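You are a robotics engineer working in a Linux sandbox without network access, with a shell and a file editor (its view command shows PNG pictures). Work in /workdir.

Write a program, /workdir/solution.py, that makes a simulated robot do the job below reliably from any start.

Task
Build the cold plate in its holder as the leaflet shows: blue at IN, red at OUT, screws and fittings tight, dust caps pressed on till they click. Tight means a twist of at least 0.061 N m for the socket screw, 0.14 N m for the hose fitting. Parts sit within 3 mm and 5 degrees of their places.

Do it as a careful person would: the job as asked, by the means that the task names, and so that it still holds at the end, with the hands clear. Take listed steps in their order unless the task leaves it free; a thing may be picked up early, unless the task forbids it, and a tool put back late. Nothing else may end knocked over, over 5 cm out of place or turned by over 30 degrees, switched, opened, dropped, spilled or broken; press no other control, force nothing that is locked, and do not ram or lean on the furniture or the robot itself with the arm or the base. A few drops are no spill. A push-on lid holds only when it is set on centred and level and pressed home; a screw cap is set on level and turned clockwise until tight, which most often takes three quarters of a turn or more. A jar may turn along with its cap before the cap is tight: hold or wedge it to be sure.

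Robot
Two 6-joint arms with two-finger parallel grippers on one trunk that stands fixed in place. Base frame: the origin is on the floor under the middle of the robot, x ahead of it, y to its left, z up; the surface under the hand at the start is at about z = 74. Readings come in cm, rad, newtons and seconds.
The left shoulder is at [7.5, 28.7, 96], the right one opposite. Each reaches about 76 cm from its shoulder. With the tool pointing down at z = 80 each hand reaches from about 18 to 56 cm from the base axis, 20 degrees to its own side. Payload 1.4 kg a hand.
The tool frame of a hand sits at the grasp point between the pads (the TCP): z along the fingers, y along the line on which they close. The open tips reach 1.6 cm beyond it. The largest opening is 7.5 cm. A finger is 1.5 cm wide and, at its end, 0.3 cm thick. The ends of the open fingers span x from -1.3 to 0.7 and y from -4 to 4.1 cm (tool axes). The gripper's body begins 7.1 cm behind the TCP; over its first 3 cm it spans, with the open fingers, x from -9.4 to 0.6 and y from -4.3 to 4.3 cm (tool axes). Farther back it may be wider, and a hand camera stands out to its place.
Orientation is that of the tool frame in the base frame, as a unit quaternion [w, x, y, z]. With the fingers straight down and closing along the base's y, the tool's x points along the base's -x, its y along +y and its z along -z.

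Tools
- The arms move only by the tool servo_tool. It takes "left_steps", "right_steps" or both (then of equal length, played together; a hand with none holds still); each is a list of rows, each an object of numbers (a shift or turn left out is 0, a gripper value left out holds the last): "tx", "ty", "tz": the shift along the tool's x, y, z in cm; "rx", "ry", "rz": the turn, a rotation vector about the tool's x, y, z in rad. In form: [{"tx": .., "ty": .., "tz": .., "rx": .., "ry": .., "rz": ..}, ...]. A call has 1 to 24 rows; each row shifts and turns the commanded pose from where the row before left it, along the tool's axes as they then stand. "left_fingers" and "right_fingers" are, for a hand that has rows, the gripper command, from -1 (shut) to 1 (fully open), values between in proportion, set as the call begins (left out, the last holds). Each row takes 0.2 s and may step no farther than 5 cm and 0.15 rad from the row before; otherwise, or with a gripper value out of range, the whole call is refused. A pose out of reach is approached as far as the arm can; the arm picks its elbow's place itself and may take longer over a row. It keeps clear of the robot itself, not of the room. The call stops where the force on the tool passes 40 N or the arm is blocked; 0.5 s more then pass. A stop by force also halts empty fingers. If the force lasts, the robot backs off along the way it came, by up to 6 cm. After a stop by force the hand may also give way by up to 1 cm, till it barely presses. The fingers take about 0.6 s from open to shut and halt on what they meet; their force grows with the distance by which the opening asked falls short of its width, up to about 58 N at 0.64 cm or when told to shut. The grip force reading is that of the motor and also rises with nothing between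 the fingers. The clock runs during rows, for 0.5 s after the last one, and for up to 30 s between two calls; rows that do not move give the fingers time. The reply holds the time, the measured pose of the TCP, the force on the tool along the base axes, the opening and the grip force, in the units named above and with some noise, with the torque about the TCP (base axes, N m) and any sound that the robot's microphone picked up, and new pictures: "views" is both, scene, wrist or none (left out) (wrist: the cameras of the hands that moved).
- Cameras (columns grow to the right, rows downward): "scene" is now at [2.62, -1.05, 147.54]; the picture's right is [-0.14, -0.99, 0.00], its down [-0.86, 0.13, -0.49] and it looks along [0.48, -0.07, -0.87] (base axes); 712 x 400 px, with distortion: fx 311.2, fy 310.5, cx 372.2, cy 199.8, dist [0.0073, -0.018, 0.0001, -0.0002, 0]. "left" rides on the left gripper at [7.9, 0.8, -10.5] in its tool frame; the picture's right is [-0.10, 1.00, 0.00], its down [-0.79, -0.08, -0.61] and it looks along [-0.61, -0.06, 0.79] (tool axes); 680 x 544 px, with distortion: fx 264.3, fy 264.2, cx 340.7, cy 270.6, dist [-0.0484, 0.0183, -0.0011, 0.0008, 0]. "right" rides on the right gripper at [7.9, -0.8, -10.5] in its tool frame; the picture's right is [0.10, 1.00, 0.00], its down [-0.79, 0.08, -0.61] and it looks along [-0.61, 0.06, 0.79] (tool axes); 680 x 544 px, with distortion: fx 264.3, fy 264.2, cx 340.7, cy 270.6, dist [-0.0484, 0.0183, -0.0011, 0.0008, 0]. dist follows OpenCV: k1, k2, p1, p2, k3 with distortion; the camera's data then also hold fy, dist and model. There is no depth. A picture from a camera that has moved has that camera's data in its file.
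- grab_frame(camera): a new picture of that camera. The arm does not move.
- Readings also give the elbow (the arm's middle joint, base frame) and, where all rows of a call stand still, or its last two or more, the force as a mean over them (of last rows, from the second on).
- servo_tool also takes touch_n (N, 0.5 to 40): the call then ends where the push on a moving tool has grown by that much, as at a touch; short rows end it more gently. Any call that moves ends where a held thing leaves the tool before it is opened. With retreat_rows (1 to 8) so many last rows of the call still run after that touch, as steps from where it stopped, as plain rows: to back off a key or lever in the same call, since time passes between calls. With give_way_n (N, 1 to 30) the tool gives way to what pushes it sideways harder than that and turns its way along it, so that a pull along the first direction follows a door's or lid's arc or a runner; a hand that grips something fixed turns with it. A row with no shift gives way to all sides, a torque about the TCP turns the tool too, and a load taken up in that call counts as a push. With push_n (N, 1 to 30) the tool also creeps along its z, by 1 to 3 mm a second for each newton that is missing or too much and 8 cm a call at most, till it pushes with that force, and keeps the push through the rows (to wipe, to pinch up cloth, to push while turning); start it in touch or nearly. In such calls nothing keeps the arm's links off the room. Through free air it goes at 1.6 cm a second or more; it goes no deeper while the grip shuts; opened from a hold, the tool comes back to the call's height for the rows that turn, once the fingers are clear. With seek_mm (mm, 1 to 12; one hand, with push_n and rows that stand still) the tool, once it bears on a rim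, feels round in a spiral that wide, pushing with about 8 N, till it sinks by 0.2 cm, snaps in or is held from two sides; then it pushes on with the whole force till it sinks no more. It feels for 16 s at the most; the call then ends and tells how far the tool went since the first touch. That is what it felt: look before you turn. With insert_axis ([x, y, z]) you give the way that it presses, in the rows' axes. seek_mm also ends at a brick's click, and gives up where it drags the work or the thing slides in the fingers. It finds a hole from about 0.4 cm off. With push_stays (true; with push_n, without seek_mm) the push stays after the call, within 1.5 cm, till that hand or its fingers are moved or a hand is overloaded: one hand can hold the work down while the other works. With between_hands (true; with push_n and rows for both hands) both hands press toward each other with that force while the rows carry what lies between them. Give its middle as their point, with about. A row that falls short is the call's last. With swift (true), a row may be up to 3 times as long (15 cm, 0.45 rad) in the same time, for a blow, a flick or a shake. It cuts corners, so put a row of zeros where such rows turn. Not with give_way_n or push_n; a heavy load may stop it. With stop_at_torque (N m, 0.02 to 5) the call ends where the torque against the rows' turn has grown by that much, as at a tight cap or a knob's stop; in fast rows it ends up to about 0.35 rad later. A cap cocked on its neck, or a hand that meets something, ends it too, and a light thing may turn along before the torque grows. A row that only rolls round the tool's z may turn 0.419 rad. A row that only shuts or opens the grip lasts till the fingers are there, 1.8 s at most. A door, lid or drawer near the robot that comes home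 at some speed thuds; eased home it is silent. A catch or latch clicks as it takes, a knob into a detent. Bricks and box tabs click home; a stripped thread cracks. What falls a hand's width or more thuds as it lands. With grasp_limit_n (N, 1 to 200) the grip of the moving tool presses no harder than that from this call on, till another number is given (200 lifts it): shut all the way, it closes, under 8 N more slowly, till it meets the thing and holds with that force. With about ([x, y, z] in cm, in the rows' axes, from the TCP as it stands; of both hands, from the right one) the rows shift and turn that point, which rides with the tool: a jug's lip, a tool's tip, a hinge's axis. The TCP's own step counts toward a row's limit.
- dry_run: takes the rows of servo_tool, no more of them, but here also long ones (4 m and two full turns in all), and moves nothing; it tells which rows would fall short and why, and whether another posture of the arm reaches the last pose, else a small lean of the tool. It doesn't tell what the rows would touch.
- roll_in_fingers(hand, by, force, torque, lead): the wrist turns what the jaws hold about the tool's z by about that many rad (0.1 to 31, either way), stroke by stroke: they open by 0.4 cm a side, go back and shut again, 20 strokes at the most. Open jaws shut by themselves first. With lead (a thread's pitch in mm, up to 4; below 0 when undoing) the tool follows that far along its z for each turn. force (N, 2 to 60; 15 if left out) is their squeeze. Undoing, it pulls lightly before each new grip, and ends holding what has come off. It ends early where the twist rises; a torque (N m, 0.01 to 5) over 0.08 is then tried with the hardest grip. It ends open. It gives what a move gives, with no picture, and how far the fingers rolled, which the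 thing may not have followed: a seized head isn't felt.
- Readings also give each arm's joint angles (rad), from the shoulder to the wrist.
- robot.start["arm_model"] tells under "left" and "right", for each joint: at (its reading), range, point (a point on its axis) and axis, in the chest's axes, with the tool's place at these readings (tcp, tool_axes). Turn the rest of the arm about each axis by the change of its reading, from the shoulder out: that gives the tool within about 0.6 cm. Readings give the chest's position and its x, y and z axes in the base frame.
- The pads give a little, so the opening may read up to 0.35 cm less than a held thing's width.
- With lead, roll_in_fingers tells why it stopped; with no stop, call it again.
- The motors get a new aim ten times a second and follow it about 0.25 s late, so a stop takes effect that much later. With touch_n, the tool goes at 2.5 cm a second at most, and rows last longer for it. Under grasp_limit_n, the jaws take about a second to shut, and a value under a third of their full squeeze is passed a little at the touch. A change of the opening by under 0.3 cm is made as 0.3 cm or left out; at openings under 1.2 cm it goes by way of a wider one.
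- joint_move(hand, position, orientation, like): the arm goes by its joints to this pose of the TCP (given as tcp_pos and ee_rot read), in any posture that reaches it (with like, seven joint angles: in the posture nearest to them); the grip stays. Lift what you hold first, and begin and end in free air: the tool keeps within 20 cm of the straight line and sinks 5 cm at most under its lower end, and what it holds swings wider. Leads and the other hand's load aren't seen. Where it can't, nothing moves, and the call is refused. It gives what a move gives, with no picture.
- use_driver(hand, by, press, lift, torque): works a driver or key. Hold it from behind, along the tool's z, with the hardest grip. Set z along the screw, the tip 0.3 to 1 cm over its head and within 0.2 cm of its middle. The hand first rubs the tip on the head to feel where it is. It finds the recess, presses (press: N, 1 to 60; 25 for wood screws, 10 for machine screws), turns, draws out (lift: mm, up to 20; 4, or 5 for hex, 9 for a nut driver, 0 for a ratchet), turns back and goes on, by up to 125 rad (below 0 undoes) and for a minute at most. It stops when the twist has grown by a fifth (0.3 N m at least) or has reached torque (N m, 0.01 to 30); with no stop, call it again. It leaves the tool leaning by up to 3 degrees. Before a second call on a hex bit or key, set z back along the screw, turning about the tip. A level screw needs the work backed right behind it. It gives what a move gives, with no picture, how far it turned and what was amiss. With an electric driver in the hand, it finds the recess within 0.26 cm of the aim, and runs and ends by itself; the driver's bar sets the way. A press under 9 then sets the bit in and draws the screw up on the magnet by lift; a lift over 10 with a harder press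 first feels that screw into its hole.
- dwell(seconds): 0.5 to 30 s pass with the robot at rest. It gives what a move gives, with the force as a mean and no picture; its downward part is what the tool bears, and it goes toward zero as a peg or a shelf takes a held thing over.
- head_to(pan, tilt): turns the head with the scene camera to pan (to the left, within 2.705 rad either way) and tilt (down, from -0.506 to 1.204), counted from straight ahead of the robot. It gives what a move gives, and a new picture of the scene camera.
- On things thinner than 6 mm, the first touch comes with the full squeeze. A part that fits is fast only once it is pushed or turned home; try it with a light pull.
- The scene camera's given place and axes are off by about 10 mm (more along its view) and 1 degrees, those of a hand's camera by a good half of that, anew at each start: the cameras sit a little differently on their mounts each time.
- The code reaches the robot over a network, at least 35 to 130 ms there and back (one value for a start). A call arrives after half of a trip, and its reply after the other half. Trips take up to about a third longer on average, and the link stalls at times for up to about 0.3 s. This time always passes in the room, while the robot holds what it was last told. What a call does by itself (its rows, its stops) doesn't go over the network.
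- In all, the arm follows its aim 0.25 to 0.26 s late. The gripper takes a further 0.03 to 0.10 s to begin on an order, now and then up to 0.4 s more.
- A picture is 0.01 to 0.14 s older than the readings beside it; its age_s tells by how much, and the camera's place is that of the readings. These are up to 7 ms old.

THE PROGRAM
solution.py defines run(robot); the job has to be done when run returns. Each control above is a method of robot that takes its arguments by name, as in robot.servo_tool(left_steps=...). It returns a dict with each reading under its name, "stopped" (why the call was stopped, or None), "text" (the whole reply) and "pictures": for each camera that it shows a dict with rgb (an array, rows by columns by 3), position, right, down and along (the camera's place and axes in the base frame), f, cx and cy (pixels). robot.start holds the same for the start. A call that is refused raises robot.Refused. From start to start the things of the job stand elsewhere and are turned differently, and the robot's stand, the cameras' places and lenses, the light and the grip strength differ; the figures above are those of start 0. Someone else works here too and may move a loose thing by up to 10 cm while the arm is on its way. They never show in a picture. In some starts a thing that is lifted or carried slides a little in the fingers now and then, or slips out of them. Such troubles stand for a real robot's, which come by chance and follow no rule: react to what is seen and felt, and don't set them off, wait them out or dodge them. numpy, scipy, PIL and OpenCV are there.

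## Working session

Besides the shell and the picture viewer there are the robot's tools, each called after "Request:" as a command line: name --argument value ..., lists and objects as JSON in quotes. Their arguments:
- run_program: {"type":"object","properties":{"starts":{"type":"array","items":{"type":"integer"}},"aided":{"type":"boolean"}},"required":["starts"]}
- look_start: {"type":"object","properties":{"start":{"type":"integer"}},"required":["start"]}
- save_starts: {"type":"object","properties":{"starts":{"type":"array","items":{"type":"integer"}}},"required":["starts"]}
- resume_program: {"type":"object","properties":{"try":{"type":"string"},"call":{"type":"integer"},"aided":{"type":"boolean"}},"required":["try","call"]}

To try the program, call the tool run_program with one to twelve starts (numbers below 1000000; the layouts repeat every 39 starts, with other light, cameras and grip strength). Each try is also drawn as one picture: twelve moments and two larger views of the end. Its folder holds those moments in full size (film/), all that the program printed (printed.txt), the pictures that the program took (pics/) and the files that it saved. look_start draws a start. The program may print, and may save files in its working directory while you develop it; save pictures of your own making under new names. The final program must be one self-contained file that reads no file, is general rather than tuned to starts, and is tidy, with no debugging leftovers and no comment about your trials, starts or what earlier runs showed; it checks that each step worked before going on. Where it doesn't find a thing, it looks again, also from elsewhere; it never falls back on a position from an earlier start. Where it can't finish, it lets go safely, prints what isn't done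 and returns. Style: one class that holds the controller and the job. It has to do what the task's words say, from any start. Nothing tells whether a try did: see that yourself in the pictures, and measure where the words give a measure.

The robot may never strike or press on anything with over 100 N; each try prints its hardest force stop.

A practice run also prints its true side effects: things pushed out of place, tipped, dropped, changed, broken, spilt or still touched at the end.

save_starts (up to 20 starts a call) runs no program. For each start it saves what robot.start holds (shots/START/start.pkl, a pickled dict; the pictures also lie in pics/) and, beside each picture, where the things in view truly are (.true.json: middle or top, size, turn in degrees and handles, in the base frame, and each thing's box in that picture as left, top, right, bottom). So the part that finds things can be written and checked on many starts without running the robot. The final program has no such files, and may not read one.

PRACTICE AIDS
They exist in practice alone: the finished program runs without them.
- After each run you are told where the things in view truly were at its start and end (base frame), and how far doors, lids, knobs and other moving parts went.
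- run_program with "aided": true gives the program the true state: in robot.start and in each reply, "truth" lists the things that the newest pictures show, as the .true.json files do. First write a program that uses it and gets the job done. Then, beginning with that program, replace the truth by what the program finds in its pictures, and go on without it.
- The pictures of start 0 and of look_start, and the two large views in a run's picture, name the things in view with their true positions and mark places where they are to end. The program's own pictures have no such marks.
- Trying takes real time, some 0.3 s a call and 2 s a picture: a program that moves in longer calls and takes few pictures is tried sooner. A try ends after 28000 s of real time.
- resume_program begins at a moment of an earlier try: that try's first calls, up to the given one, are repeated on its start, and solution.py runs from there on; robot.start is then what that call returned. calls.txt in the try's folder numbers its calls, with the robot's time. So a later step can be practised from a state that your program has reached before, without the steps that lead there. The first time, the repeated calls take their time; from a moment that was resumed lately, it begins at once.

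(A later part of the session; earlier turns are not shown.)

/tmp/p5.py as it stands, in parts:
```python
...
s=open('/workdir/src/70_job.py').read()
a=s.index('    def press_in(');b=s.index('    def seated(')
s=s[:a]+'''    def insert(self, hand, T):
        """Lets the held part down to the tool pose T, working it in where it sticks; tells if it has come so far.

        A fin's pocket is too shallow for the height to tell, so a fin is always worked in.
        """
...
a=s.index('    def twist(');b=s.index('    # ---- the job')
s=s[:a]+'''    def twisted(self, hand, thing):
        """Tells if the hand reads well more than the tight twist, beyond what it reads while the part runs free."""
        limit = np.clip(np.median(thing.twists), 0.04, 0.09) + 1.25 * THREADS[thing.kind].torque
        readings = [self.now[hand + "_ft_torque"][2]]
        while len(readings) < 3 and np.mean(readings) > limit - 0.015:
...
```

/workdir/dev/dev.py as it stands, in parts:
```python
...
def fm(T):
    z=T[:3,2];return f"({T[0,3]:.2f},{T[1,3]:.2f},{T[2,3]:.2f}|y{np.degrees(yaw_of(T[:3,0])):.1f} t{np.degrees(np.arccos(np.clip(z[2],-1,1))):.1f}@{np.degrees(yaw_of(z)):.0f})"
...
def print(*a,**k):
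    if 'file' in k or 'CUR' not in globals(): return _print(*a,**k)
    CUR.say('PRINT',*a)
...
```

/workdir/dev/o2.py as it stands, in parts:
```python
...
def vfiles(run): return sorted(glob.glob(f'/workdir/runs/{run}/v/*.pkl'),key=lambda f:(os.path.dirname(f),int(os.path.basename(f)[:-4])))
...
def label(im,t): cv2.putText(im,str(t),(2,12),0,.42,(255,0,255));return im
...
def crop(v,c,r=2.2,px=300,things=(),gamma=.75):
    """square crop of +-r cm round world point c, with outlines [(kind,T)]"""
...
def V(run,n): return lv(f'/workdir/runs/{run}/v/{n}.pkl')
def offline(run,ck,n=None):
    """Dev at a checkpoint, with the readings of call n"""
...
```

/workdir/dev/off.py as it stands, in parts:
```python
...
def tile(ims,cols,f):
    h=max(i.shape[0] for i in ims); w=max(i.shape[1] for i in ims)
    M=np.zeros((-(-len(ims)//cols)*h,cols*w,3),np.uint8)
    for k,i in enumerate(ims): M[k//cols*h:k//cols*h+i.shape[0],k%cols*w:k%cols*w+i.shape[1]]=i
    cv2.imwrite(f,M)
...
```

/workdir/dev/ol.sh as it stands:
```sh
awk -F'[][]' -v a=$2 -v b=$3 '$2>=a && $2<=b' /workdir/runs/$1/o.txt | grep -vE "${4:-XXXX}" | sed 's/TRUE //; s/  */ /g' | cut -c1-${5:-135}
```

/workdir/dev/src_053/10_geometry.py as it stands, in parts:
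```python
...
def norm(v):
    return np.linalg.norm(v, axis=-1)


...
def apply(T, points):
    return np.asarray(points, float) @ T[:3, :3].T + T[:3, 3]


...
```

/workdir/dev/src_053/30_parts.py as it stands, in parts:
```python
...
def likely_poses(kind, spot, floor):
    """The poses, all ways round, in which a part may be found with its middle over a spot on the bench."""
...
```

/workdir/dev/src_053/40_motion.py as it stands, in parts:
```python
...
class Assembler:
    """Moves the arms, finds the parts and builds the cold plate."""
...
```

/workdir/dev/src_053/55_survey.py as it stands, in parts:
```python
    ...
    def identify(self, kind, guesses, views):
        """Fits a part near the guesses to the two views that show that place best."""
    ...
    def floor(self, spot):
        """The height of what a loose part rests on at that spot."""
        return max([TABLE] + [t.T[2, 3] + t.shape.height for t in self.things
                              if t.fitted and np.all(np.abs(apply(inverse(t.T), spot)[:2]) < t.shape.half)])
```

Request:
run_program --starts '[226,227,228,229,230,233,252,255,256,264,240,221]' --aided true

```text
start 226: the program ran to its end; ended at 2281 s after 1128 calls; force stops 0; side effects: none; picture: runs/053_start226/film.png
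truly, at the start (base frame, cm): copper base plate middle [48.9, 18.1, 74.9], turned 145.0 degrees; skived fin insert middle [32.3, 7.7, 74.6], turned 39.0 degrees; skived fin insert middle [57.4, -2.5, 74.6], turned 89.0 degrees; fibre gasket middle [36.5, 21.0, 75.8], turned -90.0 degrees; manifold block middle [49.4, 36.9, 74.8], turned -117.0 degrees; socket screw middle [48.8, -11.3, 74.3], turned -131.0 degrees; socket screw middle [37.7, -13.5, 74.3], turned 170.0 degrees; socket screw middle [29.9, -11.0, 74.3], turned 156.0 degrees; socket screw middle [31.0, -26.1, 74.3], turned -145.0 degrees; hose fitting middle [43.5, -8.2, 75.0], turned 50.0 degrees; dust cap middle [56.7, -16.1, 74.7], turned 23.0 degrees; hose fitting middle [49.1, -16.5, 75.1], turned -116.0 degrees; dust cap middle [50.2, -22.2, 74.7], turned 143.0 degrees; hex driver middle [45.1, -29.1, 80.9], turned -90.0 degrees; fansink leaflet middle [70.6, -20.0, 87.3], turned 90.0 degrees; cold plate leaflet middle [70.6, 28.7, 87.3], turned -88.0 degrees
truly, at the end (base frame, cm): copper base plate middle [48.5, 3.0, 75.7], turned 90.0 degrees; fibre gasket middle [48.5, 3.0, 75.7], turned -90.0 degrees; manifold block middle [48.5, 3.0, 76.6], turned -90.0 degrees; socket screw middle [50.5, -1.8, 76.5], turned 63.0 degrees; socket screw middle [50.5, 7.8, 76.5], turned 164.0 degrees; socket screw middle [46.5, -1.8, 76.5], turned -101.0 degrees; socket screw middle [46.5, 7.8, 76.5], turned 179.0 degrees; hose fitting middle [48.5, 5.4, 78.5], turned 153.0 degrees; dust cap middle [48.5, 5.4, 79.5], turned 148.0 degrees; hose fitting middle [48.5, 0.6, 78.5], turned -151.0 degrees; dust cap middle [48.5, 0.6, 79.5], turned 179.0 degrees; hex driver middle [45.1, -29.1, 80.9], turned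 -90.0 degrees

start 227: the program ran to its end; ended at 2332 s after 1174 calls; force stops 0; side effects: none; picture: runs/053_start227/film.png
truly, at the start (base frame, cm): copper base plate middle [44.7, 24.7, 74.9], turned -63.0 degrees; skived fin insert middle [27.8, 1.6, 74.6], turned 136.0 degrees; skived fin insert middle [55.9, 5.8, 74.6], turned 65.0 degrees; fibre gasket middle [31.5, 21.0, 75.8], turned -90.0 degrees; manifold block middle [39.2, 39.4, 74.8], turned -95.0 degrees; socket screw middle [34.0, -2.4, 74.3], turned -100.0 degrees; socket screw middle [34.6, -6.6, 74.3], turned -117.0 degrees; socket screw middle [41.6, -8.2, 74.3], turned 166.0 degrees; socket screw middle [25.7, -18.0, 74.3], turned 140.0 degrees; hose fitting middle [33.9, 4.5, 75.1], turned 121.0 degrees; dust cap middle [48.0, -9.5, 74.7], turned 170.0 degrees; hose fitting middle [47.5, -14.5, 75.1], turned 140.0 degrees; dust cap middle [48.3, -20.1, 74.7], turned 53.0 degrees; hex driver middle [40.1, -29.1, 80.9], turned -90.0 degrees; fansink leaflet middle [65.6, -20.0, 87.3], turned 90.0 degrees; cold plate leaflet middle [71.3, 24.0, 87.3], turned -89.0 degrees
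truly, at the end (base frame, cm): copper base plate middle [43.5, 3.0, 75.7], turned -90.0 degrees; fibre gasket middle [43.5, 3.0, 75.7], turned -90.0 degrees; manifold block middle [43.5, 3.0, 76.6], turned -90.0 degrees; socket screw middle [41.5, -1.8, 76.5], turned -171.0 degrees; socket screw middle [41.5, 7.8, 76.5], turned -169.0 degrees; socket screw middle [45.5, 7.8, 76.5], turned 4.0 degrees; socket screw middle [45.5, -1.8, 76.5], turned -166.0 degrees; hose fitting middle [43.5, 5.4, 78.5], turned 74.0 degrees; dust cap middle [43.5, 5.4, 79.5], turned -180.0 degrees; hose fitting middle [43.5, 0.6, 78.5], turned -73.0 degrees; dust cap middle [43.5, 0.6, 79.5], turned -154.0 degrees; hex driver middle [40.1, -29.1, 80.9], turned -90.0 degrees

start 228: the program ran to its end; ended at 2415 s after 1271 calls; force stops 0; side effects: none; picture: runs/053_start228/film.png
truly, at the start (base frame, cm): copper base plate middle [56.2, 11.0, 74.9], turned 50.0 degrees; skived fin insert middle [61.3, -10.5, 74.6], turned 176.0 degrees; skived fin insert middle [39.6, -13.1, 74.6], turned -44.0 degrees; fibre gasket middle [41.5, 11.0, 75.8], turned -90.0 degrees; manifold block middle [49.1, 28.1, 74.8], turned -148.0 degrees; socket screw middle [45.7, -17.6, 74.3], turned -86.0 degrees; socket screw middle [34.0, -14.8, 74.3], turned 78.0 degrees; socket screw middle [35.9, -25.6, 74.3], turned 43.0 degrees; socket screw middle [54.7, -27.5, 74.3], turned 114.0 degrees; hose fitting middle [55.3, -20.8, 75.1], turned 76.0 degrees; dust cap middle [62.2, -18.7, 74.7], turned 146.0 degrees; hose fitting middle [53.3, -34.0, 75.1], turned 141.0 degrees; dust cap middle [60.1, -32.6, 74.7], turned -90.0 degrees; hex driver middle [50.1, -39.1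, 80.9], turned -90.0 degrees
truly, at the end (base frame, cm): copper base plate middle [53.5, -7.0, 75.7], turned 90.0 degrees; fibre gasket middle [53.5, -6.9, 75.7], turned -90.0 degrees; manifold block middle [53.5, -6.9, 76.6], turned -90.0 degrees; socket screw middle [51.5, -2.2, 76.5], turned -106.0 degrees; socket screw middle [55.5, -2.2, 76.5], turned -70.0 degrees; socket screw middle [55.5, -11.8, 76.5], turned -127.0 degrees; socket screw middle [51.5, -11.8, 76.5], turned -131.0 degrees; hose fitting middle [53.5, -4.5, 78.5], turned -120.0 degrees; dust cap middle [53.5, -4.5, 79.5], turned -157.0 degrees; hose fitting middle [53.5, -9.3, 78.5], turned -60.0 degrees; dust cap middle [53.5, -9.3, 79.5], turned -154.0 degrees; hex driver middle [50.1, -39.1, 80.9], turned -90.0 degrees

start 229: the program ran to its end; ended at 2258 s after 1162 calls; force stops 0; side effects: none; picture: runs/053_start229/film.png
truly, at the start (base frame, cm): copper base plate middle [48.5, 17.8, 74.9], turned -112.0 degrees; skived fin insert middle [45.1, -15.4, 74.6], turned -32.0 degrees; skived fin insert middle [26.7, -31.0, 74.6], turned 134.0 degrees; fibre gasket middle [31.5, 16.0, 75.8], turned -90.0 degrees; manifold block middle [32.0, 32.4, 74.8], turned -156.0 degrees; socket screw middle [30.6, -6.6, 74.3], turned -166.0 degrees; socket screw middle [33.7, -3.5, 74.3], turned 160.0 degrees; socket screw middle [24.1, -6.4, 74.3], turned -108.0 degrees; socket screw middle [41.5, -28.4, 74.3], turned 179.0 degrees; hose fitting middle [34.9, -7.9, 75.1], turned 156.0 degrees; dust cap middle [51.1, -14.5, 74.7], turned 165.0 degrees; hose fitting middle [34.8, -26.1, 75.1], turned -37.0 degrees; dust cap middle [51.1, -29.0, 74.7], turned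 78.0 degrees; hex driver middle [40.1, -34.1, 80.9], turned -90.0 degrees
truly, at the end (base frame, cm): copper base plate middle [43.5, -2.0, 75.7], turned 90.0 degrees; fibre gasket middle [43.5, -2.0, 75.7], turned -90.0 degrees; manifold block middle [43.5, -2.0, 76.6], turned -90.0 degrees; socket screw middle [45.5, 2.8, 76.5], turned 154.0 degrees; socket screw middle [45.5, -6.8, 76.5], turned -75.0 degrees; socket screw middle [41.5, 2.8, 76.5], turned 16.0 degrees; socket screw middle [41.5, -6.8, 76.5], turned -99.0 degrees; hose fitting middle [43.5, 0.4, 78.5], turned 95.0 degrees; dust cap middle [43.5, 0.4, 79.5], turned -148.0 degrees; hose fitting middle [43.5, -4.4, 78.5], turned 76.0 degrees; dust cap middle [43.5, -4.4, 79.5], turned -98.0 degrees; hex driver middle [40.1, -34.1, 80.9], turned -90.0 degrees

start 230: the program ran to its end; ended at 2356 s after 1179 calls; force stops 0; side effects: none; picture: runs/053_start230/film.png
truly, at the start (base frame, cm): copper base plate middle [51.3, 19.0, 74.9], turned 19.0 degrees; skived fin insert middle [46.6, 10.4, 74.6], turned 166.0 degrees; skived fin insert middle [34.1, -3.9, 74.6], turned 131.0 degrees; fibre gasket middle [36.5, 16.0, 75.8], turned -90.0 degrees; manifold block middle [44.5, 38.4, 74.8], turned -156.0 degrees; socket screw middle [36.3, -9.4, 74.3], turned -138.0 degrees; socket screw middle [30.1, -11.1, 74.3], turned -162.0 degrees; socket screw middle [30.5, -19.4, 74.3], turned -31.0 degrees; socket screw middle [38.2, -33.6, 74.3], turned 169.0 degrees; hose fitting middle [43.8, -13.2, 75.0], turned -21.0 degrees; dust cap middle [51.4, -14.0, 74.7], turned 109.0 degrees; hose fitting middle [41.0, -27.8, 75.1], turned 82.0 degrees; dust cap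 middle [56.3, -9.9, 74.7], turned 55.0 degrees; hex driver middle [45.1, -34.1, 80.9], turned -90.0 degrees; cold plate leaflet middle [73.3, 25.6, 87.3], turned -82.0 degrees
truly, at the end (base frame, cm): copper base plate middle [48.5, -2.0, 75.7], turned -90.0 degrees; fibre gasket middle [48.5, -2.0, 75.7], turned -90.0 degrees; manifold block middle [48.5, -2.0, 76.6], turned -90.0 degrees; socket screw middle [50.5, -6.8, 76.5], turned 93.0 degrees; socket screw middle [50.5, 2.8, 76.5], turned 122.0 degrees; socket screw middle [46.5, 2.8, 76.5], turned 36.0 degrees; socket screw middle [46.5, -6.8, 76.5], turned 161.0 degrees; hose fitting middle [48.5, 0.4, 78.5], turned -106.0 degrees; dust cap middle [48.5, 0.4, 79.5], turned -92.0 degrees; hose fitting middle [48.5, -4.4, 78.5], turned -164.0 degrees; dust cap middle [48.5, -4.4, 79.5], turned -63.0 degrees; hex driver middle [45.1, -34.1, 80.9], turned -90.0 degrees

start 233: the program ran to its end; ended at 2448 s after 1353 calls; force stops 0; side effects: none; picture: runs/053_start233/film.png
truly, at the start (base frame, cm): copper base plate middle [51.9, 24.1, 74.9], turned -109.0 degrees; skived fin insert middle [34.5, 16.1, 74.6], turned 86.0 degrees; skived fin insert middle [61.0, 20.7, 74.6], turned -17.0 degrees; fibre gasket middle [41.5, 21.0, 75.8], turned -90.0 degrees; manifold block middle [56.0, 40.1, 74.8], turned 38.0 degrees; socket screw middle [35.4, -8.9, 74.3], turned 176.0 degrees; socket screw middle [38.1, 2.7, 74.3], turned 139.0 degrees; socket screw middle [54.3, -20.4, 74.3], turned -179.0 degrees; socket screw middle [45.7, -7.0, 74.3], turned 146.0 degrees; hose fitting middle [43.3, -1.9, 75.1], turned 74.0 degrees; dust cap middle [62.8, -5.0, 74.7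], turned 128.0 degrees; hose fitting middle [53.9, -12.7, 75.1], turned 41.0 degrees; dust cap middle [61.0, -14.7, 74.7], turned 42.0 degrees; hex driver middle [50.1, -29.1, 80.9], turned -90.0 degrees; cold plate leaflet middle [77.1, 25.6, 87.3], turned -94.0 degrees
truly, at the end (base frame, cm): copper base plate middle [53.5, 3.0, 75.7], turned 90.0 degrees; fibre gasket middle [53.5, 3.1, 75.7], turned -90.0 degrees; manifold block middle [53.5, 3.1, 76.6], turned -90.0 degrees; socket screw middle [51.5, -1.8, 76.5], turned -64.0 degrees; socket screw middle [55.5, -1.8, 76.5], turned -73.0 degrees; socket screw middle [51.5, 7.8, 76.5], turned 167.0 degrees; socket screw middle [55.5, 7.8, 76.5], turned -142.0 degrees; hose fitting middle [53.5, 5.5, 78.5], turned 79.0 degrees; dust cap middle [53.5, 5.5, 79.5], turned -105.0 degrees; hose fitting middle [53.5, 0.7, 78.5], turned -104.0 degrees; dust cap middle [53.5, 0.7, 79.5], turned -99.0 degrees; hex driver middle [50.1, -29.1, 80.9], turned -90.0 degrees

start 252: the program ran to its end; ended at 2787 s after 1370 calls; force stops 0; side effects: none; picture: runs/053_start252/film.png
truly, at the start (base frame, cm): copper base plate middle [37.2, 19.4, 74.9], turned -124.0 degrees; skived fin insert middle [20.9, 1.1, 74.6], turned -35.0 degrees; skived fin insert middle [27.3, 5.3, 74.6], turned -53.0 degrees; fibre gasket middle [26.5, 16.0, 75.8], turned -90.0 degrees; manifold block middle [37.1, 36.9, 74.8], turned 121.0 degrees; socket screw middle [29.3, -1.5, 74.3], turned 103.0 degrees; socket screw middle [22.1, -18.4, 74.3], turned -166.0 degrees; socket screw middle [20.8, -25.3, 74.3], turned 143.0 degrees; socket screw middle [41.3, -37.0, 74.3], turned -128.0 degrees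; hose fitting middle [40.1, -14.7, 75.1], turned -125.0 degrees; dust cap middle [44.1, -20.2, 74.7], turned -72.0 degrees; hose fitting middle [38.6, -21.7, 75.1], turned 60.0 degrees; dust cap middle [48.1, -11.6, 74.7], turned -176.0 degrees; hex driver middle [35.1, -34.1, 80.9], turned -90.0 degrees; fansink leaflet middle [60.6, -25.0, 87.3], turned 90.0 degrees; cold plate leaflet middle [64.4, 23.7, 87.3], turned -99.0 degrees
truly, at the end (base frame, cm): copper base plate middle [38.5, -2.0, 75.7], turned 90.0 degrees; fibre gasket middle [38.5, -2.0, 75.7], turned -90.0 degrees; manifold block middle [38.5, -2.0, 76.6], turned -90.0 degrees; socket screw middle [36.5, 2.8, 76.5], turned -7.0 degrees; socket screw middle [40.5, 2.8, 76.5], turned 142.0 degrees; hose fitting middle [38.5, 0.4, 78.5], turned -87.0 degrees; dust cap middle [38.5, 0.4, 79.5], turned -75.0 degrees; hose fitting middle [38.5, -4.4, 78.5], turned -90.0 degrees; dust cap middle [38.5, -4.4, 79.5], turned 76.0 degrees; hex driver middle [35.1, -34.1, 80.9], turned -90.0 degrees

start 255: the program ran to its end; ended at 2390 s after 1260 calls; force stops 0; side effects: none; picture: runs/053_start255/film.png
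truly, at the start (base frame, cm): copper base plate middle [52.0, 27.3, 74.9], turned -80.0 degrees; skived fin insert middle [32.6, 9.0, 74.6], turned 131.0 degrees; skived fin insert middle [43.1, 35.6, 74.6], turned -13.0 degrees; fibre gasket middle [36.5, 26.0, 75.8], turned -90.0 degrees; manifold block middle [39.7, 46.5, 74.8], turned -49.0 degrees; socket screw middle [37.4, 5.0, 74.3], turned -108.0 degrees; socket screw middle [35.5, -5.5, 75.7], turned -10.0 degrees; socket screw middle [35.7, 0.3, 74.3], turned -112.0 degrees; socket screw middle [37.0, -17.7, 74.3], turned -39.0 degrees; hose fitting middle [52.0, -6.2, 75.1], turned 63.0 degrees; dust cap middle [57.4, 0.5, 74.7], turned -15.0 degrees; hose fitting middle [52.8, -17.5, 75.1], turned 84.0 degrees; dust cap middle [57.1, -12.6, 74.7], turned -126.0 degrees; hex driver middle [45.1, -24.1, 80.9], turned -90.0 degrees; cold plate leaflet middle [71.7, 31.4, 87.3], turned -100.0 degrees
truly, at the end (base frame, cm): copper base plate middle [48.5, 8.0, 75.7], turned -90.0 degrees; fibre gasket middle [48.5, 8.1, 75.7], turned -90.0 degrees; manifold block middle [48.5, 8.1, 76.6], turned -90.0 degrees; socket screw middle [50.5, 3.2, 76.5], turned -96.0 degrees; socket screw middle [50.5, 12.8, 76.5], turned -158.0 degrees; socket screw middle [46.5, 12.8, 76.5], turned -178.0 degrees; hose fitting middle [48.5, 10.5, 78.5], turned -150.0 degrees; dust cap middle [48.5, 10.5, 79.5], turned 60.0 degrees; hose fitting middle [48.5, 5.7, 78.5], turned 86.0 degrees; dust cap middle [48.5, 5.7, 79.5], turned 103.0 degrees; hex driver middle [45.1, -24.1, 80.9], turned -90.0 degrees

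start 256: the program ran to its end; ended at 3064 s after 1715 calls; force stops 0; side effects: none; picture: runs/053_start256/film.png
truly, at the start (base frame, cm): copper base plate middle [54.2, 23.5, 74.9], turned -83.0 degrees; skived fin insert middle [67.0, -10.6, 74.6], turned 45.0 degrees; skived fin insert middle [46.2, 2.4, 74.6], turned 125.0 degrees; fibre gasket middle [46.5, 21.0, 75.8], turned -90.0 degrees; manifold block middle [53.9, 41.4, 74.8], turned -50.0 degrees; socket screw middle [41.1, -2.5, 74.3], turned 178.0 degrees; socket screw middle [38.3, 3.2, 74.3], turned -120.0 degrees; socket screw middle [45.7, -28.1, 74.3], turned -80.0 degrees; socket screw middle [42.7, -23.0, 74.3], turned -119.0 degrees; hose fitting middle [49.1, -12.3, 75.1], turned 152.0 degrees; dust cap middle [59.2, -11.7, 74.7], turned -34.0 degrees; hose fitting middle [50.7, -17.1, 75.1], turned 180.0 degrees; dust cap middle [61.2, -20.8, 74.7], turned 163.0 degrees; hex driver middle [55.1, -29.1, 80.9], turned -90.0 degrees
truly, at the end (base frame, cm): copper base plate middle [58.5, 3.0, 75.7], turned -90.0 degrees; fibre gasket middle [58.5, 3.1, 75.7], turned -90.0 degrees; manifold block middle [58.5, 3.1, 76.6], turned -90.0 degrees; socket screw middle [60.5, -1.8, 76.5], turned 104.0 degrees; socket screw middle [56.5, 7.8, 76.5], turned 150.0 degrees; socket screw middle [60.5, 7.8, 76.5], turned 133.0 degrees; socket screw middle [56.5, -1.8, 76.5], turned -159.0 degrees; hose fitting middle [58.5, 5.5, 78.5], turned 93.0 degrees; dust cap middle [58.5, 5.5, 79.5], turned 89.0 degrees; hose fitting middle [58.5, 0.7, 78.5], turned -116.0 degrees; dust cap middle [58.5, 0.7, 79.5], turned -148.0 degrees; hex driver middle [55.1, -29.1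, 80.9], turned -90.0 degrees

start 264: the program ran to its end; ended at 2160 s after 1092 calls; force stops 0; side effects: none; picture: runs/053_start264/film.png
truly, at the start (base frame, cm): copper base plate middle [50.6, 25.6, 74.9], turned 117.0 degrees; skived fin insert middle [41.7, -2.8, 74.6], turned 3.0 degrees; skived fin insert middle [31.2, -13.0, 74.6], turned 44.0 degrees; fibre gasket middle [36.5, 26.0, 75.8], turned -90.0 degrees; manifold block middle [51.3, 43.5, 74.8], turned -112.0 degrees; socket screw middle [40.2, -9.3, 74.3], turned 169.0 degrees; socket screw middle [35.5, -8.5, 75.7], turned -90.0 degrees; socket screw middle [48.2, -3.9, 74.3], turned -149.0 degrees; socket screw middle [30.5, -22.1, 74.3], turned -147.0 degrees; hose fitting middle [35.2, 4.7, 75.1], turned -41.0 degrees; dust cap middle [56.5, 0.7, 74.7], turned 52.0 degrees; hose fitting middle [50.6, -11.4, 75.1], turned 68.0 degrees; dust cap middle [49.6, -20.4, 74.7], turned -79.0 degrees; hex driver middle [45.1, -24.1, 80.9], turned -90.0 degrees; fansink leaflet middle [70.6, -15.0, 87.3], turned 90.0 degrees
truly, at the end (base frame, cm): copper base plate middle [48.5, 8.0, 75.7], turned 90.0 degrees; fibre gasket middle [48.4, 8.0, 75.7], turned -90.0 degrees; manifold block middle [48.5, 8.0, 76.6], turned -90.0 degrees; socket screw middle [50.5, 3.2, 76.5], turned 52.0 degrees; socket screw middle [46.5, 3.2, 76.5], turned -90.0 degrees; socket screw middle [50.5, 12.8, 76.5], turned -37.0 degrees; socket screw middle [46.5, 12.8, 76.5], turned 145.0 degrees; hose fitting middle [48.5, 10.4, 78.5], turned -160.0 degrees; dust cap middle [48.5, 10.4, 79.5], turned 90.0 degrees; hose fitting middle [48.5, 5.6, 78.5], turned -105.0 degrees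; dust cap middle [48.5, 5.6, 79.5], turned -102.0 degrees; hex driver middle [45.1, -24.1, 80.9], turned -90.0 degrees

start 240: the program ran to its end; ended at 2688 s after 1379 calls; force stops 0; side effects: none; picture: runs/053_start240/film.png
truly, at the start (base frame, cm): copper base plate middle [40.4, 11.4, 74.9], turned -82.0 degrees; skived fin insert middle [26.4, -8.8, 74.6], turned 80.0 degrees; skived fin insert middle [20.6, 13.3, 74.6], turned 123.0 degrees; fibre gasket middle [26.5, 11.0, 75.8], turned -90.0 degrees; manifold block middle [39.1, 32.1, 74.8], turned -156.0 degrees; socket screw middle [28.6, -15.1, 74.3], turned -65.0 degrees; socket screw middle [19.4, -9.5, 74.3], turned 151.0 degrees; socket screw middle [19.0, -20.4, 74.3], turned -118.0 degrees; socket screw middle [23.0, -24.8, 74.3], turned 112.0 degrees; hose fitting middle [30.6, -17.2, 75.5], turned 69.0 degrees; dust cap middle [43.0, -24.6, 74.7], turned -123.0 degrees; hose fitting middle [36.9, -32.4, 75.1], turned -117.0 degrees; dust cap middle [29.9, -34.2, 74.7], turned 100.0 degrees; hex driver middle [35.1, -39.1, 80.9], turned -90.0 degrees; fansink leaflet middle [60.6, -30.0, 87.3], turned 90.0 degrees; cold plate leaflet middle [64.9, 19.4, 87.3], turned -93.0 degrees
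truly, at the end (base frame, cm): copper base plate middle [38.5, -7.0, 75.7], turned -90.0 degrees; fibre gasket middle [38.5, -7.0, 75.7], turned -90.0 degrees; manifold block middle [38.4, -7.0, 76.6], turned -90.0 degrees; socket screw middle [36.5, -2.2, 76.5], turned -41.0 degrees; socket screw middle [36.5, -11.8, 76.5], turned 67.0 degrees; socket screw middle [40.5, -2.2, 76.5], turned 70.0 degrees; hose fitting middle [38.4, -4.6, 78.5], turned 29.0 degrees; dust cap middle [38.4, -4.6, 79.5], turned 123.0 degrees; hose fitting middle [38.4, -9.4, 78.5], turned -83.0 degrees; dust cap middle [38.4, -9.4, 79.5], turned -76.0 degrees; hex driver middle [35.1, -39.1, 80.9], turned -90.0 degrees; fansink leaflet middle [60.6, -30.0, 87.3], turned 90.0 degrees

start 221: the program ran to its end; ended at 2754 s after 1042 calls; force stops 0; side effects: none; picture: runs/053_start221/film.png
truly, at the start (base frame, cm): copper base plate middle [44.3, 24.7, 74.9], turned -99.0 degrees; skived fin insert middle [20.0, 24.7, 74.6], turned -118.0 degrees; skived fin insert middle [29.1, 7.7, 74.6], turned -42.0 degrees; fibre gasket middle [26.5, 21.0, 75.8], turned -90.0 degrees; manifold block middle [33.1, 35.2, 74.8], turned 138.0 degrees; socket screw middle [28.8, -4.0, 74.3], turned -49.0 degrees; socket screw middle [26.8, 2.6, 74.3], turned 156.0 degrees; socket screw middle [21.7, -25.0, 74.3], turned -127.0 degrees; socket screw middle [29.4, -20.9, 74.3], turned -119.0 degrees; hose fitting middle [44.3, -14.1, 75.1], turned 77.0 degrees; dust cap middle [41.5, -8.8, 74.7], turned -75.0 degrees; hose fitting middle [39.4, -14.0, 75.1], turned 66.0 degrees; dust cap middle [43.8, -24.3, 74.7], turned 176.0 degrees; hex driver middle [35.1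, -29.1, 80.9], turned -90.0 degrees; cold plate leaflet middle [62.0, 31.5, 87.3], turned -94.0 degrees; fansink leaflet middle [60.6, -20.0, 87.3], turned 90.0 degrees
truly, at the end (base frame, cm): copper base plate middle [38.5, 3.0, 75.7], turned 90.0 degrees; skived fin insert middle [38.5, 5.1, 76.0], turned -90.0 degrees; skived fin insert middle [38.5, 0.9, 76.0], turned -90.0 degrees; fibre gasket middle [38.5, 3.0, 75.7], turned -90.0 degrees; manifold block middle [38.5, 3.0, 76.6], turned -90.0 degrees; socket screw middle [36.5, 7.8, 76.9], turned 103.0 degrees; socket screw middle [40.5, -1.8, 76.9], turned 120.0 degrees; socket screw middle [38.2, 6.5, 77.7], turned 76.0 degrees; socket screw middle [36.5, -1.8, 76.9], turned 79.0 degrees; hose fitting middle [44.3, -14.1, 75.1], turned 77.0 degrees; dust cap middle [26.5, 2.3, 74.7], turned -165.0 degrees; hose fitting middle [39.4, -14.0, 75.1], turned 66.0 degrees; dust cap middle [43.8, -24.3, 74.7], turned 176.0 degrees; hex driver middle [35.1, -29.1, 80.9], turned -90.0 degrees; cold plate leaflet middle [62.0, 31.5, 87.3], turned -94.0 degrees
```

```bash
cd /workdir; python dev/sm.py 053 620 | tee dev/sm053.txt
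```

```text
221/26 1042c 3814s:? sv117 B fNONE f fNONE G> f> f G M S S S> S S> S-s616 SNONE [620 screw is not to be reached]-s626???????? sv658['screw'] sv669 S>-t673 S> [688 right hand is held off its aim] S>-t697??? sv707['screw']? sv720 S>-t724??? sv732['screw']? sv747 S> [759 left hand is held off its aim] SNONE C> S>-t794????? sv807['screw'] sv818 S>-t832 S-t847 S>-t853?????? sv880['screw']? sv896 S>-t910 S>-t927 SNONE C> S>-t968 S>-t986????? sv1002['screw']???? sv1024 S-t1026 S>-t1041 [1041 because screw could not be mounted. Not do] FAIL
226/31 1128c 4926s: sv109 f> B f f G M S> S S S S T21 T23 T23 T23 F> F T23 F> F T23 C snap C> C snap DONE
227/32 1174c 4556s: sv111 f> B X142 [142 base has slipped out of fingers] B f f G M S-t352 S> S S S> S S T23 T23 T23 T23 F T23 F T23 C> C snap C> C snap DONE
228/33 1271c 4377s: sv108 f> B f f G M> M S-t355 S S S> S S-t525? sv537 S T20 T19 T23 T16 X833 F> F T18 F>-t977 F> F T21 C> C STOP1168 snap C> C STOP1248 snap DONE
229/34 1162c 4687s: sv109 B f f G M S S S> S S T23 T23 T23 T23 F T23 F> F T23 C> C STOP1118 snap C snap DONE
230/35 1179c 4812s:???? sv118['fin'] C> B f sv245 f G M> M S S-t451 S [473 screw does not line up with its seat] S S> S S T23 T23 T23 T21 X859 [866 fingers have missed screw] T21 F> F T23 F T23 C snap C snap DONE
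233/38 1353c 4919s:? sv115 C> B f f G M S S> S S S> S T17 T23 [694 left hand is held off its aim] T23 T19 T20 X919 X927 X936 [938 screw does not come tight] T20 F T20 F> F T19 C> C snap C> C snap DONE
240/6 1379c 4971s: sv110 B f f G [360 gasket does not go into its seat] G M> M S S> S S [643 screw does not line up with its seat] S S>-t705 S> S T23 T23 T23 T23 F T23 F> F T23 C> C snap C> C snap DONE
252/18 1370c 5134s: sv111 B f f G M S> [422 fingers do not get round screw] S> S S> [493 right arm has no free way to [ 42. -35.5 7] S> S S> S S> X695 thud [695 screw has slipped out of fingers]????? sv715['screw'] sv738 S T23 T23 T23 T23 F T23 F [1141 right arm has no free way to [ 38.8 -19.5 ] F T23 C snap C> C snap DONE
255/21 1260c 5456s:??? sv124['red fitting'] C> B f f G M S S S> S S T23 T23 T23 T23 F> X880 [880 blue fitting has slipped out of fingers] F T23 sv1001 F T23 C [1105 left arm has no free way to [47.8 11.4 84.] C snap C> C snap DONE
256/22 1715c 6981s:? sv115 B f f G [387 gasket does not go into its seat] G M S> S S S>-t610 S [662 screw does not line up with its seat] S>-t688 S S> SNONE S T16 T20 X1025 [1026 fingers have missed screw] T20 [1036 fingers have missed screw] T20 X1066 X1073 X1076 [1077 fingers have missed screw] T20 X1096 T18 T16 X1300 X1305 X1316 X1324 [1326 screw does not come tight] T16 F-t1346 F T18 F> F T16 C snap C> C-t1655 C STOP1693 snap DONE
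264/30 1092c 4299s: sv110 C> B f f-t212? sv225 f G M S> S S S S T22 T23 T23 T23 F T23 F> F T23 C snap C snap DONE
```

```bash
cd /workdir && bash dev/ol.sh 053_start221 580 800 'settle|find |lower|TEXT' 150 | head -75
```

```text
[581] grasp 0.64 2 1.5 0.0 -2.8 -0.1 2.7 0.0 (39.06,6.77,77.71|y16.2 t2.8@15) d[ 0.61 -0.14 0.38] y174.0 t3 z[77.8, 80.5]
[587] grasp 0.7 2 -0.2 0.1 0.2 -0.1 -0.4 0.1 (39.33,6.84,77.79|y16.1 t0.5@-138) d[0.61 0.45 0.56] y174.0 t4 z[77.8, 80.6]
[593] grasp 0.61 2 -0.1 -0.1 -0.6 0.1 0.5 -0.1 (39.15,6.77,78.42|y15.9 t1.0@51) d[ 0.19 -0.15 0.3 ] y174.0 t2 z[78.4, 81.2]
[600] grasp 0.71 2 -0.3 -0.2 -0.2 0.2 0.3 -0.1 (39.39,6.70,77.82|y15.8 t0.6@46) d[0.82 0.7 0.31] y174.0 t2 z[77.8, 80.5]
[604] grasp 0.68 2 0.6 -0.1 0.2 0.1 0.2 -0.1 (39.39,6.80,77.59|y15.9 t0.2@-65) d[0.86 0.78 0.62] y174.0 t3 z[77.6, 80.4]
[608] grasp 0.71 2 0.8 -0.1 -0.2 0.1 0.2 -0.1 (39.22,6.63,76.51|y15.8 t0.7@43) d[0.51 1.28 1.44] y174.0 t3 z[76.6, 79.3]
[608] misfit 0.20 1.01 -1.2 -1.7 10.1 -0.5 0.5 -0.2 d[0.51 1.28 1.44] y174.0 t3 z[76.6, 79.3]
[616] SEATED screw False [0.24, 0.24, 0.15, 0.29] d[-20.6 -11.24 8.5 ] y98.0 t85 z[77.1, 78.3]
[620] inspect screw True 0.61 s0.4 (38.08,7.84,74.74|y0.6 t89.7@1) d[-21.62 -21.8 29.59] y98.0 t85 z[77.1, 78.3]
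[620] plan screw (38.08,7.84,74.74|y0.6 t89.7@1) NONE
[620] nudge False screw (38.08,7.84,74.74|y0.6 t89.7@1)
[620] PRINT Mishap: the screw is not to be reached
[626] SEATED screw False [0.16, 0.18, 0.12, 0.24] d[-20.6 -11.24 8.5 ] y98.0 t85 z[77.1, 78.3]
[630] inspect screw False 0.60 s0.4 (39.34,6.80,75.50|y1.0 t0.0@0) d[-20.6 -11.24 8.5 ] y98.0 t85 z[77.1, 78.3]
[640] inspect screw False 0.00 s-0.1 (38.97,-13.23,74.22|y-93.2 t85.4@-93) d[ 8.03 117.41 25.73] y120.0 t0 z[75.5, 78.2]
[644] inspect screw False 0.00 s0.4 (43.68,-12.94,74.22|y-80.9 t85.4@-81) d[-42. 115.08 25.67] y120.0 t0 z[75.5, 78.2]
[644] inspect screw False 0.00 s0.0 (42.16,-24.20,74.23|y-36.7 t85.3@-37) d[-33.88 222.37 25.64] y120.0 t0 z[75.5, 78.2]
[649] inspect screw False 0.00 s0.1 (30.83,-12.47,74.22|y-96.5 t85.4@-97) d[ 50.1 108.53 25.76] y76.0 t0 z[75.5, 78.2]
[653] inspect screw False 0.00 s0.2 (24.68,-10.66,74.35|y0.8 t0.0@-34) d[109.54 76.18 12.02] y76.0 t0 z[75.5, 78.2]
[653] inspect screw False 0.00 s0.0 (40.78,-8.40,74.22|y-96.4 t85.4@-96) d[-10.06 69.32 25.7 ] y120.0 t0 z[75.5, 78.2]
[658] inspect screw False 0.00 s0.3 (30.79,-18.31,74.22|y-81.2 t85.4@-81) d[ 47.75 166.92 25.69] y76.0 t0 z[75.5, 78.2]
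[658] survey 2 views; missing ['screw']
[669] inspect screw True 0.58 s0.3 (37.96,-4.03,75.23|y1.9 t89.8@1) d[ 2.29 11.71 16.62] y120.0 t0 z[75.5, 78.2]
[669] survey 2 views; missing []
[669] comb 
[669] plan screw (37.96,-4.03,75.23|y1.9 t89.8@1) left way50 lean10 m3.72 f0.8 VIA (35.11,14.65,74.22|y75.1 t85.4@75)
[673] take False w4.8
[679] inspect screw True 0.58 s0.6 (39.82,-1.55,75.04|y-83.4 t85.3@-83) d[-4.52 0.71 17.47] y120.0 t0 z[75.5, 78.2]
[679] plan screw (39.82,-1.55,75.04|y-83.4 t85.3@-83) right way1 lean2 m3.38 f0.2 VIA (24.78,4.78,74.22|y60.0 t85.4@60)
[686] RESET right 1 [ 1 65 15 -46 20 5] [ 0 38 -1 -23 7 -1] -0.3 0.7 2.0 0.2 0.1 0.1
[688] PRINT Mishap: the right hand is held off its aim
[694] inspect screw True 0.50 s0.8 (40.03,-1.60,75.05|y-80.6 t85.1@-80) d[-7.32 1.16 17.34] y120.0 t0 z[75.5, 78.2]
[694] plan screw (40.03,-1.60,75.05|y-80.6 t85.1@-80) left way1 lean13 m2.80 f0.2 VIA (29.11,38.45,74.22|y0.0 t85.4@0)
[697] take False w4.0
[703] inspect screw False 0.38 s0.0 (40.03,-1.60,75.05|y-80.6 t85.1@-80) d[-7.32 1.16 17.34] y120.0 t0 z[75.5, 78.2]
[707] inspect screw False 0.00 s0.0 (41.99,-15.46,74.22|y26.1 t85.4@26) d[-34.98 120.97 25.76] y120.0 t0 z[75.5, 78.2]
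[707] inspect screw False 0.00 s0.0 (38.57,-13.64,74.22|y-72.2 t85.4@-72) d[ 7.23 120.92 25.67] y120.0 t0 z[75.5, 78.2]
[707] survey 2 views; missing ['screw']
[716] inspect screw False 0.63 s0.5 (33.91,8.01,75.01|y0.7 t85.4@1) d[ 1.11 -13.12 17.79] y103.0 t0 z[75.5, 78.2]
[720] inspect screw True 0.58 s0.0 (40.71,-0.55,75.15|y-94.7 t89.9@-90) d[-11.96 -9.07 17.5 ] y120.0 t0 z[75.5, 78.2]
[720] survey 2 views; missing []
[720] comb 
[720] plan screw (40.71,-0.55,75.15|y-94.7 t89.9@-90) right way128 lean7 m3.16 f1.5 VIA (24.28,-3.39,74.22|y-29.7 t85.4@-30)
[724] take False w4.76
[728] inspect screw False 0.43 s1.0 (40.71,-0.55,75.15|y-94.7 t89.9@-90) d[-11.96 -9.07 17.5 ] y120.0 t0 z[75.5, 78.2]
[732] inspect screw False 0.00 s0.0 (43.27,-13.70,74.23|y-61.1 t85.4@-61) d[-42.19 121.22 25.64] y120.0 t0 z[75.5, 78.2]
[732] inspect screw False 0.00 s0.0 (38.63,-13.68,74.22|y-73.3 t85.4@-73) d[ 6.86 121.38 25.7 ] y120.0 t0 z[75.5, 78.2]
[732] survey 2 views; missing ['screw']
[741] inspect screw False 0.25 s0.6 (42.22,2.94,75.02|y-92.6 t85.4@-93) d[-27.07 -43.82 17.7 ] y120.0 t0 z[75.5, 78.2]
[747] inspect screw True 0.52 s0.6 (33.58,1.95,74.94|y-97.7 t84.8@-98) d[ 20.77 -35.31 18.37] y76.0 t0 z[75.5, 78.2]
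[747] survey 2 views; missing []
[747] comb 
[747] plan screw (33.58,1.95,74.94|y-97.7 t84.8@-98) left way127 lean39 m2.84 f1.5 VIA (31.65,43.10,74.22|y15.0 t85.4@15)
[757] RESET left 1 [ -2 78 20 -85 -68 26] [ -5 42 6 -45 -46 13] 0.1 0.7 2.9 0.6 -0.5 -0.0
[759] PRINT Mishap: the left hand is held off its aim
[767] inspect screw True 0.56 s0.4 (33.04,-0.70,77.48|y48.1 t178.3@-172) d[ 24.93 -22.16 7.68] y76.0 t0 z[75.5, 78.2]
[767] plan screw (33.04,-0.70,77.48|y48.1 t178.3@-172) NONE
[767] plan blue cap (40.89,-10.83,74.70|y-74.3 t90.0@106) right way0 lean5 m7.32 f0.0 VIA (25.71,-0.02,74.70|y105.1 t90.0@105)
[777] take True w1.4
[787] inspect screw True 0.51 s0.5 (34.30,1.18,75.02|y-120.1 t85.2@-120) d[ 18.52 -29.29 17.66] y76.0 t0 z[75.5, 78.2]
[792] inspect blue cap True 0.87 s0.5 (25.52,0.09,74.88|y-72.7 t90.2@105) d[ 0.99 -0.94 -1.81] y-166.0 t90 z[73.9, 75.6]
[792] plan screw (34.30,1.18,75.02|y-120.1 t85.2@-120) left way84 lean-15 m4.08 f0.7 VIA (24.78,34.78,74.22|y60.0 t85.4@60)
[794] take False w4.0
[798] inspect screw False 0.43 s0.5 (34.30,1.18,75.02|y-120.1 t85.2@-120) d[ 18.52 -29.29 17.66] y79.0 t0 z[75.5, 78.2]
```

```bash
cd /workdir && bash dev/ol.sh 053_start221 560 616 'XXX' 150 | head -30; awk -F'[][]' '$2>=604 && $2<=613' runs/053_start221/t.txt | sed 's/|.*left_tcp_pos/ L/; s/left_ee_rot[^|]*|//; s/left_ft[^|]*|//; s/left_joint.*//' | cut -c1-220; cat > /tmp/t5.py <<'EOF'
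__name__='x';exec(open('/workdir/dev/ins.py').read())
run='053_start221';ims=[]
ns=[int(os.path.basename(f)[:-4]) for f in vfiles(run)];print([n for n in ns if 600<n<675])
for n in [n for n in ns if 604<n<670][:4]+[n for n in ns if 658<n<667][:4]:
    v=V(run,n);ims.append(label(crop(v,np.array([38.2,6,77.5]),4.5,290,[]),f'{n}'))
tile(ims,4,'/tmp/a.png')
EOF
python /tmp/t5.py
```

```text
[562] take True w0.68
[567] witness True (44.76,15.19,85.02|y128.5 t131.3@-52)
[569] grasp 0.51 2 0.3 0.1 -0.5 -0.1 0.4 0.1 (39.22,6.71,78.74|y16.2 t0.8@41) d[-1.58 -0.54 0.07] y175.0 t3 z[78.7, 81.4]
[570] settle True 1 calls 0.1 -0.1 -1.3 -0.4 0.1 -0.2
[572] grasp 0.54 2 -0.2 0.3 0.2 -0.3 -0.8 0.2 (39.40,6.73,77.59|y16.0 t0.5@-171) d[-2.09 0.44 -0.39] y174.0 t3 z[77.5, 80.3]
[574] settle True 2 calls 0.0 0.1 0.0 0.3 0.2 -0.1
[576] grasp 0.61 2 0.9 0.1 0.5 -0.2 -0.5 0.1 (39.27,6.85,77.60|y16.0 t0.6@-123) d[-1.85 0.34 0.53] y174.0 t3 z[77.7, 80.4]
[579] settle True 3 calls -0.2 0.6 -0.6 -0.1 0.1 0.1
[581] grasp 0.64 2 1.5 0.0 -2.8 -0.1 2.7 0.0 (39.06,6.77,77.71|y16.2 t2.8@15) d[ 0.61 -0.14 0.38] y174.0 t3 z[77.8, 80.5]
[585] settle True 4 calls 0.0 -0.2 0.7 0.2 -0.1 0.1
[587] grasp 0.7 2 -0.2 0.1 0.2 -0.1 -0.4 0.1 (39.33,6.84,77.79|y16.1 t0.5@-138) d[0.61 0.45 0.56] y174.0 t4 z[77.8, 80.6]
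[590] lower 0.48 3 calls
[593] grasp 0.61 2 -0.1 -0.1 -0.6 0.1 0.5 -0.1 (39.15,6.77,78.42|y15.9 t1.0@51) d[ 0.19 -0.15 0.3 ] y174.0 t2 z[78.4, 81.2]
[598] settle True 5 calls -0.1 -0.4 -0.1 -0.3 0.1 -0.1
[600] grasp 0.71 2 -0.3 -0.2 -0.2 0.2 0.3 -0.1 (39.39,6.70,77.82|y15.8 t0.6@46) d[0.82 0.7 0.31] y174.0 t2 z[77.8, 80.5]
[602] settle True 2 calls 0.5 -0.0 -0.5 0.2 -0.2 -0.1
[604] grasp 0.68 2 0.6 -0.1 0.2 0.1 0.2 -0.1 (39.39,6.80,77.59|y15.9 t0.2@-65) d[0.86 0.78 0.62] y174.0 t3 z[77.6, 80.4]
[606] lower -0.17 2 calls
[608] grasp 0.71 2 0.8 -0.1 -0.2 0.1 0.2 -0.1 (39.22,6.63,76.51|y15.8 t0.7@43) d[0.51 1.28 1.44] y174.0 t3 z[76.6, 79.3]
[608] misfit 0.20 1.01 -1.2 -1.7 10.1 -0.5 0.5 -0.2 d[0.51 1.28 1.44] y174.0 t3 z[76.6, 79.3]
[616] SEATED screw False [0.24, 0.24, 0.15, 0.29] d[-20.6 -11.24 8.5 ] y98.0 t85 z[77.1, 78.3]
[604] grab_frame {'camera': 'right'} taken
[605] servo_tool {'right_steps': 3} clock: 1199.6  L: [45.78, 15.85, 85.38] |  left_wrist_force: [0.3, 0.6, 0.8] |  left_grip_width: 7.48 | left_gripper_force: 0.1 | 
[606] servo_tool {'right_steps': 2} clock: 1200.5  L: [45.78, 15.85, 85.37] |  left_wrist_force: [0.1, 0.1, 1.3] |  left_grip_width: 7.48 | left_gripper_force: 0.1 | 
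[607] grab_frame {'camera': 'left'} taken
[608] grab_frame {'camera': 'right'} taken
[609] servo_tool {'right_steps': 1} clock: 1201.9  L: [45.78, 15.85, 85.37] |  left_wrist_force: [0.0, 0.9, 0.9] |  left_grip_width: 7.48 | left_gripper_force: 0.0 | 
[610] servo_tool {'right_steps': 2, 'right_fingers': -0.6586666666666667, 'grasp_limit_n': 200} clock: 1202.9  L: [45.74, 15.84, 85.37] |  left_wrist_force: [-0.4, 0.5, 0.8] | left_mean force: [-0.18, 0.14, 0.64] |  left
[611] servo_tool {'right_steps': 5} clock: 1204.5  L: [45.74, 15.84, 85.37] |  left_wrist_force: [-0.6, 0.5, 1.1] |  left_grip_width: 7.48 | left_gripper_force: 0.0 | 
[612] servo_tool {'right_steps': 21} clock: 1210.5  L: [45.72, 15.83, 85.35] |  left_wrist_force: [1.1, -0.2, 1.1] |  left_grip_width: 7.48 | left_gripper_force: 0.2 | 
[613] servo_tool {'left_steps': 10, 'left_fingers': 1.0} clock: 1213.2  L: [33.05, 4.24, 82.03] |  left_wrist_force: [-1.1, 0.3, 1.0] |  left_grip_width: 7.48 | left_gripper_force: 0.0 | 
[603, 604, 607, 608, 614, 616, 618, 620, 624, 626, 628, 630, 632, 634, 638, 640, 642, 644, 647, 649, 651, 653, 655, 658, 662, 664, 667, 669, 673]
```

View /tmp/a.png

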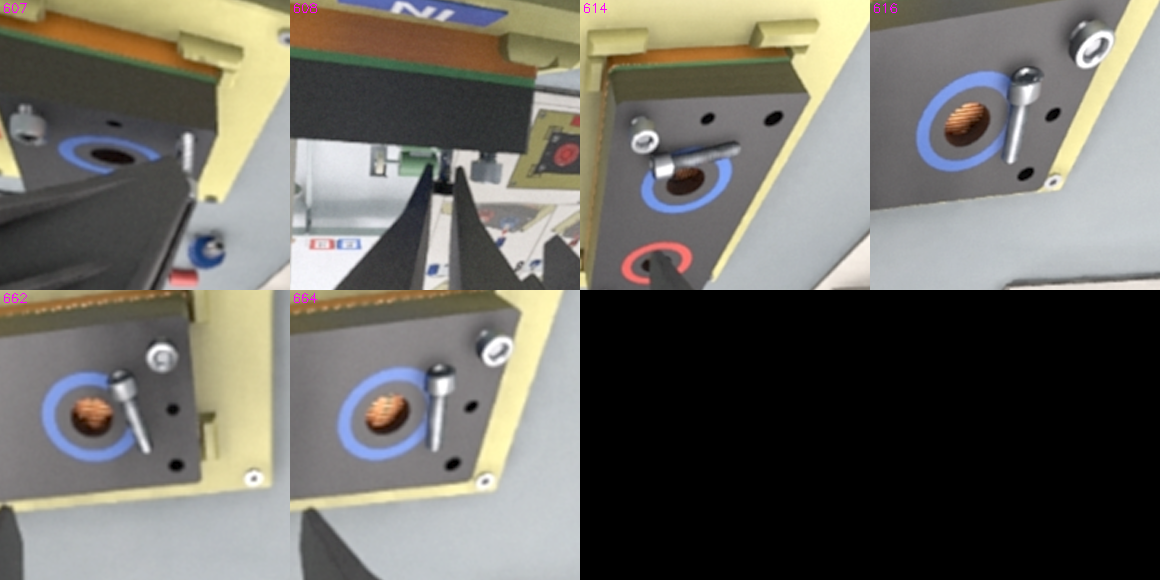

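```bash
cd /workdir && cat > /tmp/t6.py <<'EOF'
__name__='x';exec(open('/workdir/dev/ins.py').read())
run='053_start221'
ck=max(int(f.split('_')[-1][:-4]) for f in glob.glob(f'/workdir/runs/{run}/ck_*'));s=offline(run,ck)
s.things=[t for t in s.things if t.kind!='screw' or t.fitted];print([(t.kind,fm(t.T)) for t in s.things if t.fitted])
T=s.holder.T
for ns in ([662,664],[711,713]):
  try: vs=[V(run,n) for n in ns]
  except Exception as e: print([int(os.path.basename(f)[:-4]) for f in vfiles(run) if 700<int(os.path.basename(f)[:-4])<745]);continue
  R=[];t0=time.time()
  for spot in apply(T,list(itertools.product(np.arange(-5,6,2),np.arange(-8,9,2),[0]))):
    f=Assembler.identify(s,'screw',likely_poses('screw',spot,s.floor(spot)),vs);R.append((f.score,f.sign,spot,f.T,f.count))
  for r in sorted(R,key=lambda r:-r[0])[:9]:print(f'{r[0]:.2f} {r[1]:.2f}',r[2][:2],fm(r[3]),r[4])
  print('near');[print(f'{r[0]:.2f} {r[1]:.2f}',r[2][:2],fm(r[3]),r[4]) for r in R if norm(r[2][:2]-(37.3,5.7))<2]
  print(time.time()-t0)
EOF
python /tmp/t6.py
```

```text
[('holder', '(37.45,1.95,74.00|y0.8 t0.0@0)'), ('manifold', '(37.43,1.96,75.75|y-89.0 t0.0@0)'), ('base', '(37.44,1.93,74.80|y-89.0 t0.0@0)'), ('fin', '(37.49,-0.15,75.30|y90.7 t0.0@0)'), ('screw', '(39.51,-2.80,75.50|y-89.0 t0.0@0)'), ('screw', '(35.34,6.73,75.50|y-104.0 t0.0@0)'), ('gasket', '(37.42,1.95,75.55|y91.0 t0.0@0)'), ('fin', '(37.39,4.03,75.30|y-89.2 t0.0@0)'), ('screw', '(35.51,-2.87,75.50|y-89.0 t0.0@0)')]
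0.69 -0.33 [40.51 -2.01] (41.80,-0.98,75.02|y-96.9 t85.4@-97) 66
0.68 -0.71 [40.39  5.99] (41.68,4.97,75.02|y98.8 t85.4@99) 85
0.61 0.55 [38.54 -4.04] (39.38,-3.99,75.02|y-178.7 t85.4@-179) 68
0.59 0.16 [38.36  7.96] (37.86,7.75,75.02|y12.8 t85.4@13) 78
0.58 0.05 [34.45  1.9 ] (34.93,3.19,75.03|y-94.2 t85.4@-94) 84
0.57 0.11 [42.33 10.02] (42.11,7.61,75.02|y96.9 t85.4@97) 154
0.57 0.01 [42.57 -5.98] (42.32,-3.35,75.03|y-96.6 t85.3@-97) 148
0.57 0.11 [42.36  8.02] (42.11,7.61,75.02|y96.8 t85.4@97) 154
0.57 0.04 [42.54 -3.98] (42.33,-2.59,75.03|y-97.0 t85.4@-97) 146
near
0.45 0.82 [36.42  3.93] (38.35,4.00,77.57|y143.5 t85.4@144) 163
0.44 0.85 [36.39  5.93] (37.21,5.00,77.59|y134.3 t85.3@134) 133
0.49 -0.01 [38.39  5.96] (36.00,4.76,77.56|y21.5 t85.4@21) 159
22.822742700576782
[701, 703, 705, 707, 710, 712, 714, 716, 718, 720, 724, 726, 728, 730, 732, 735, 737, 739, 741]
```

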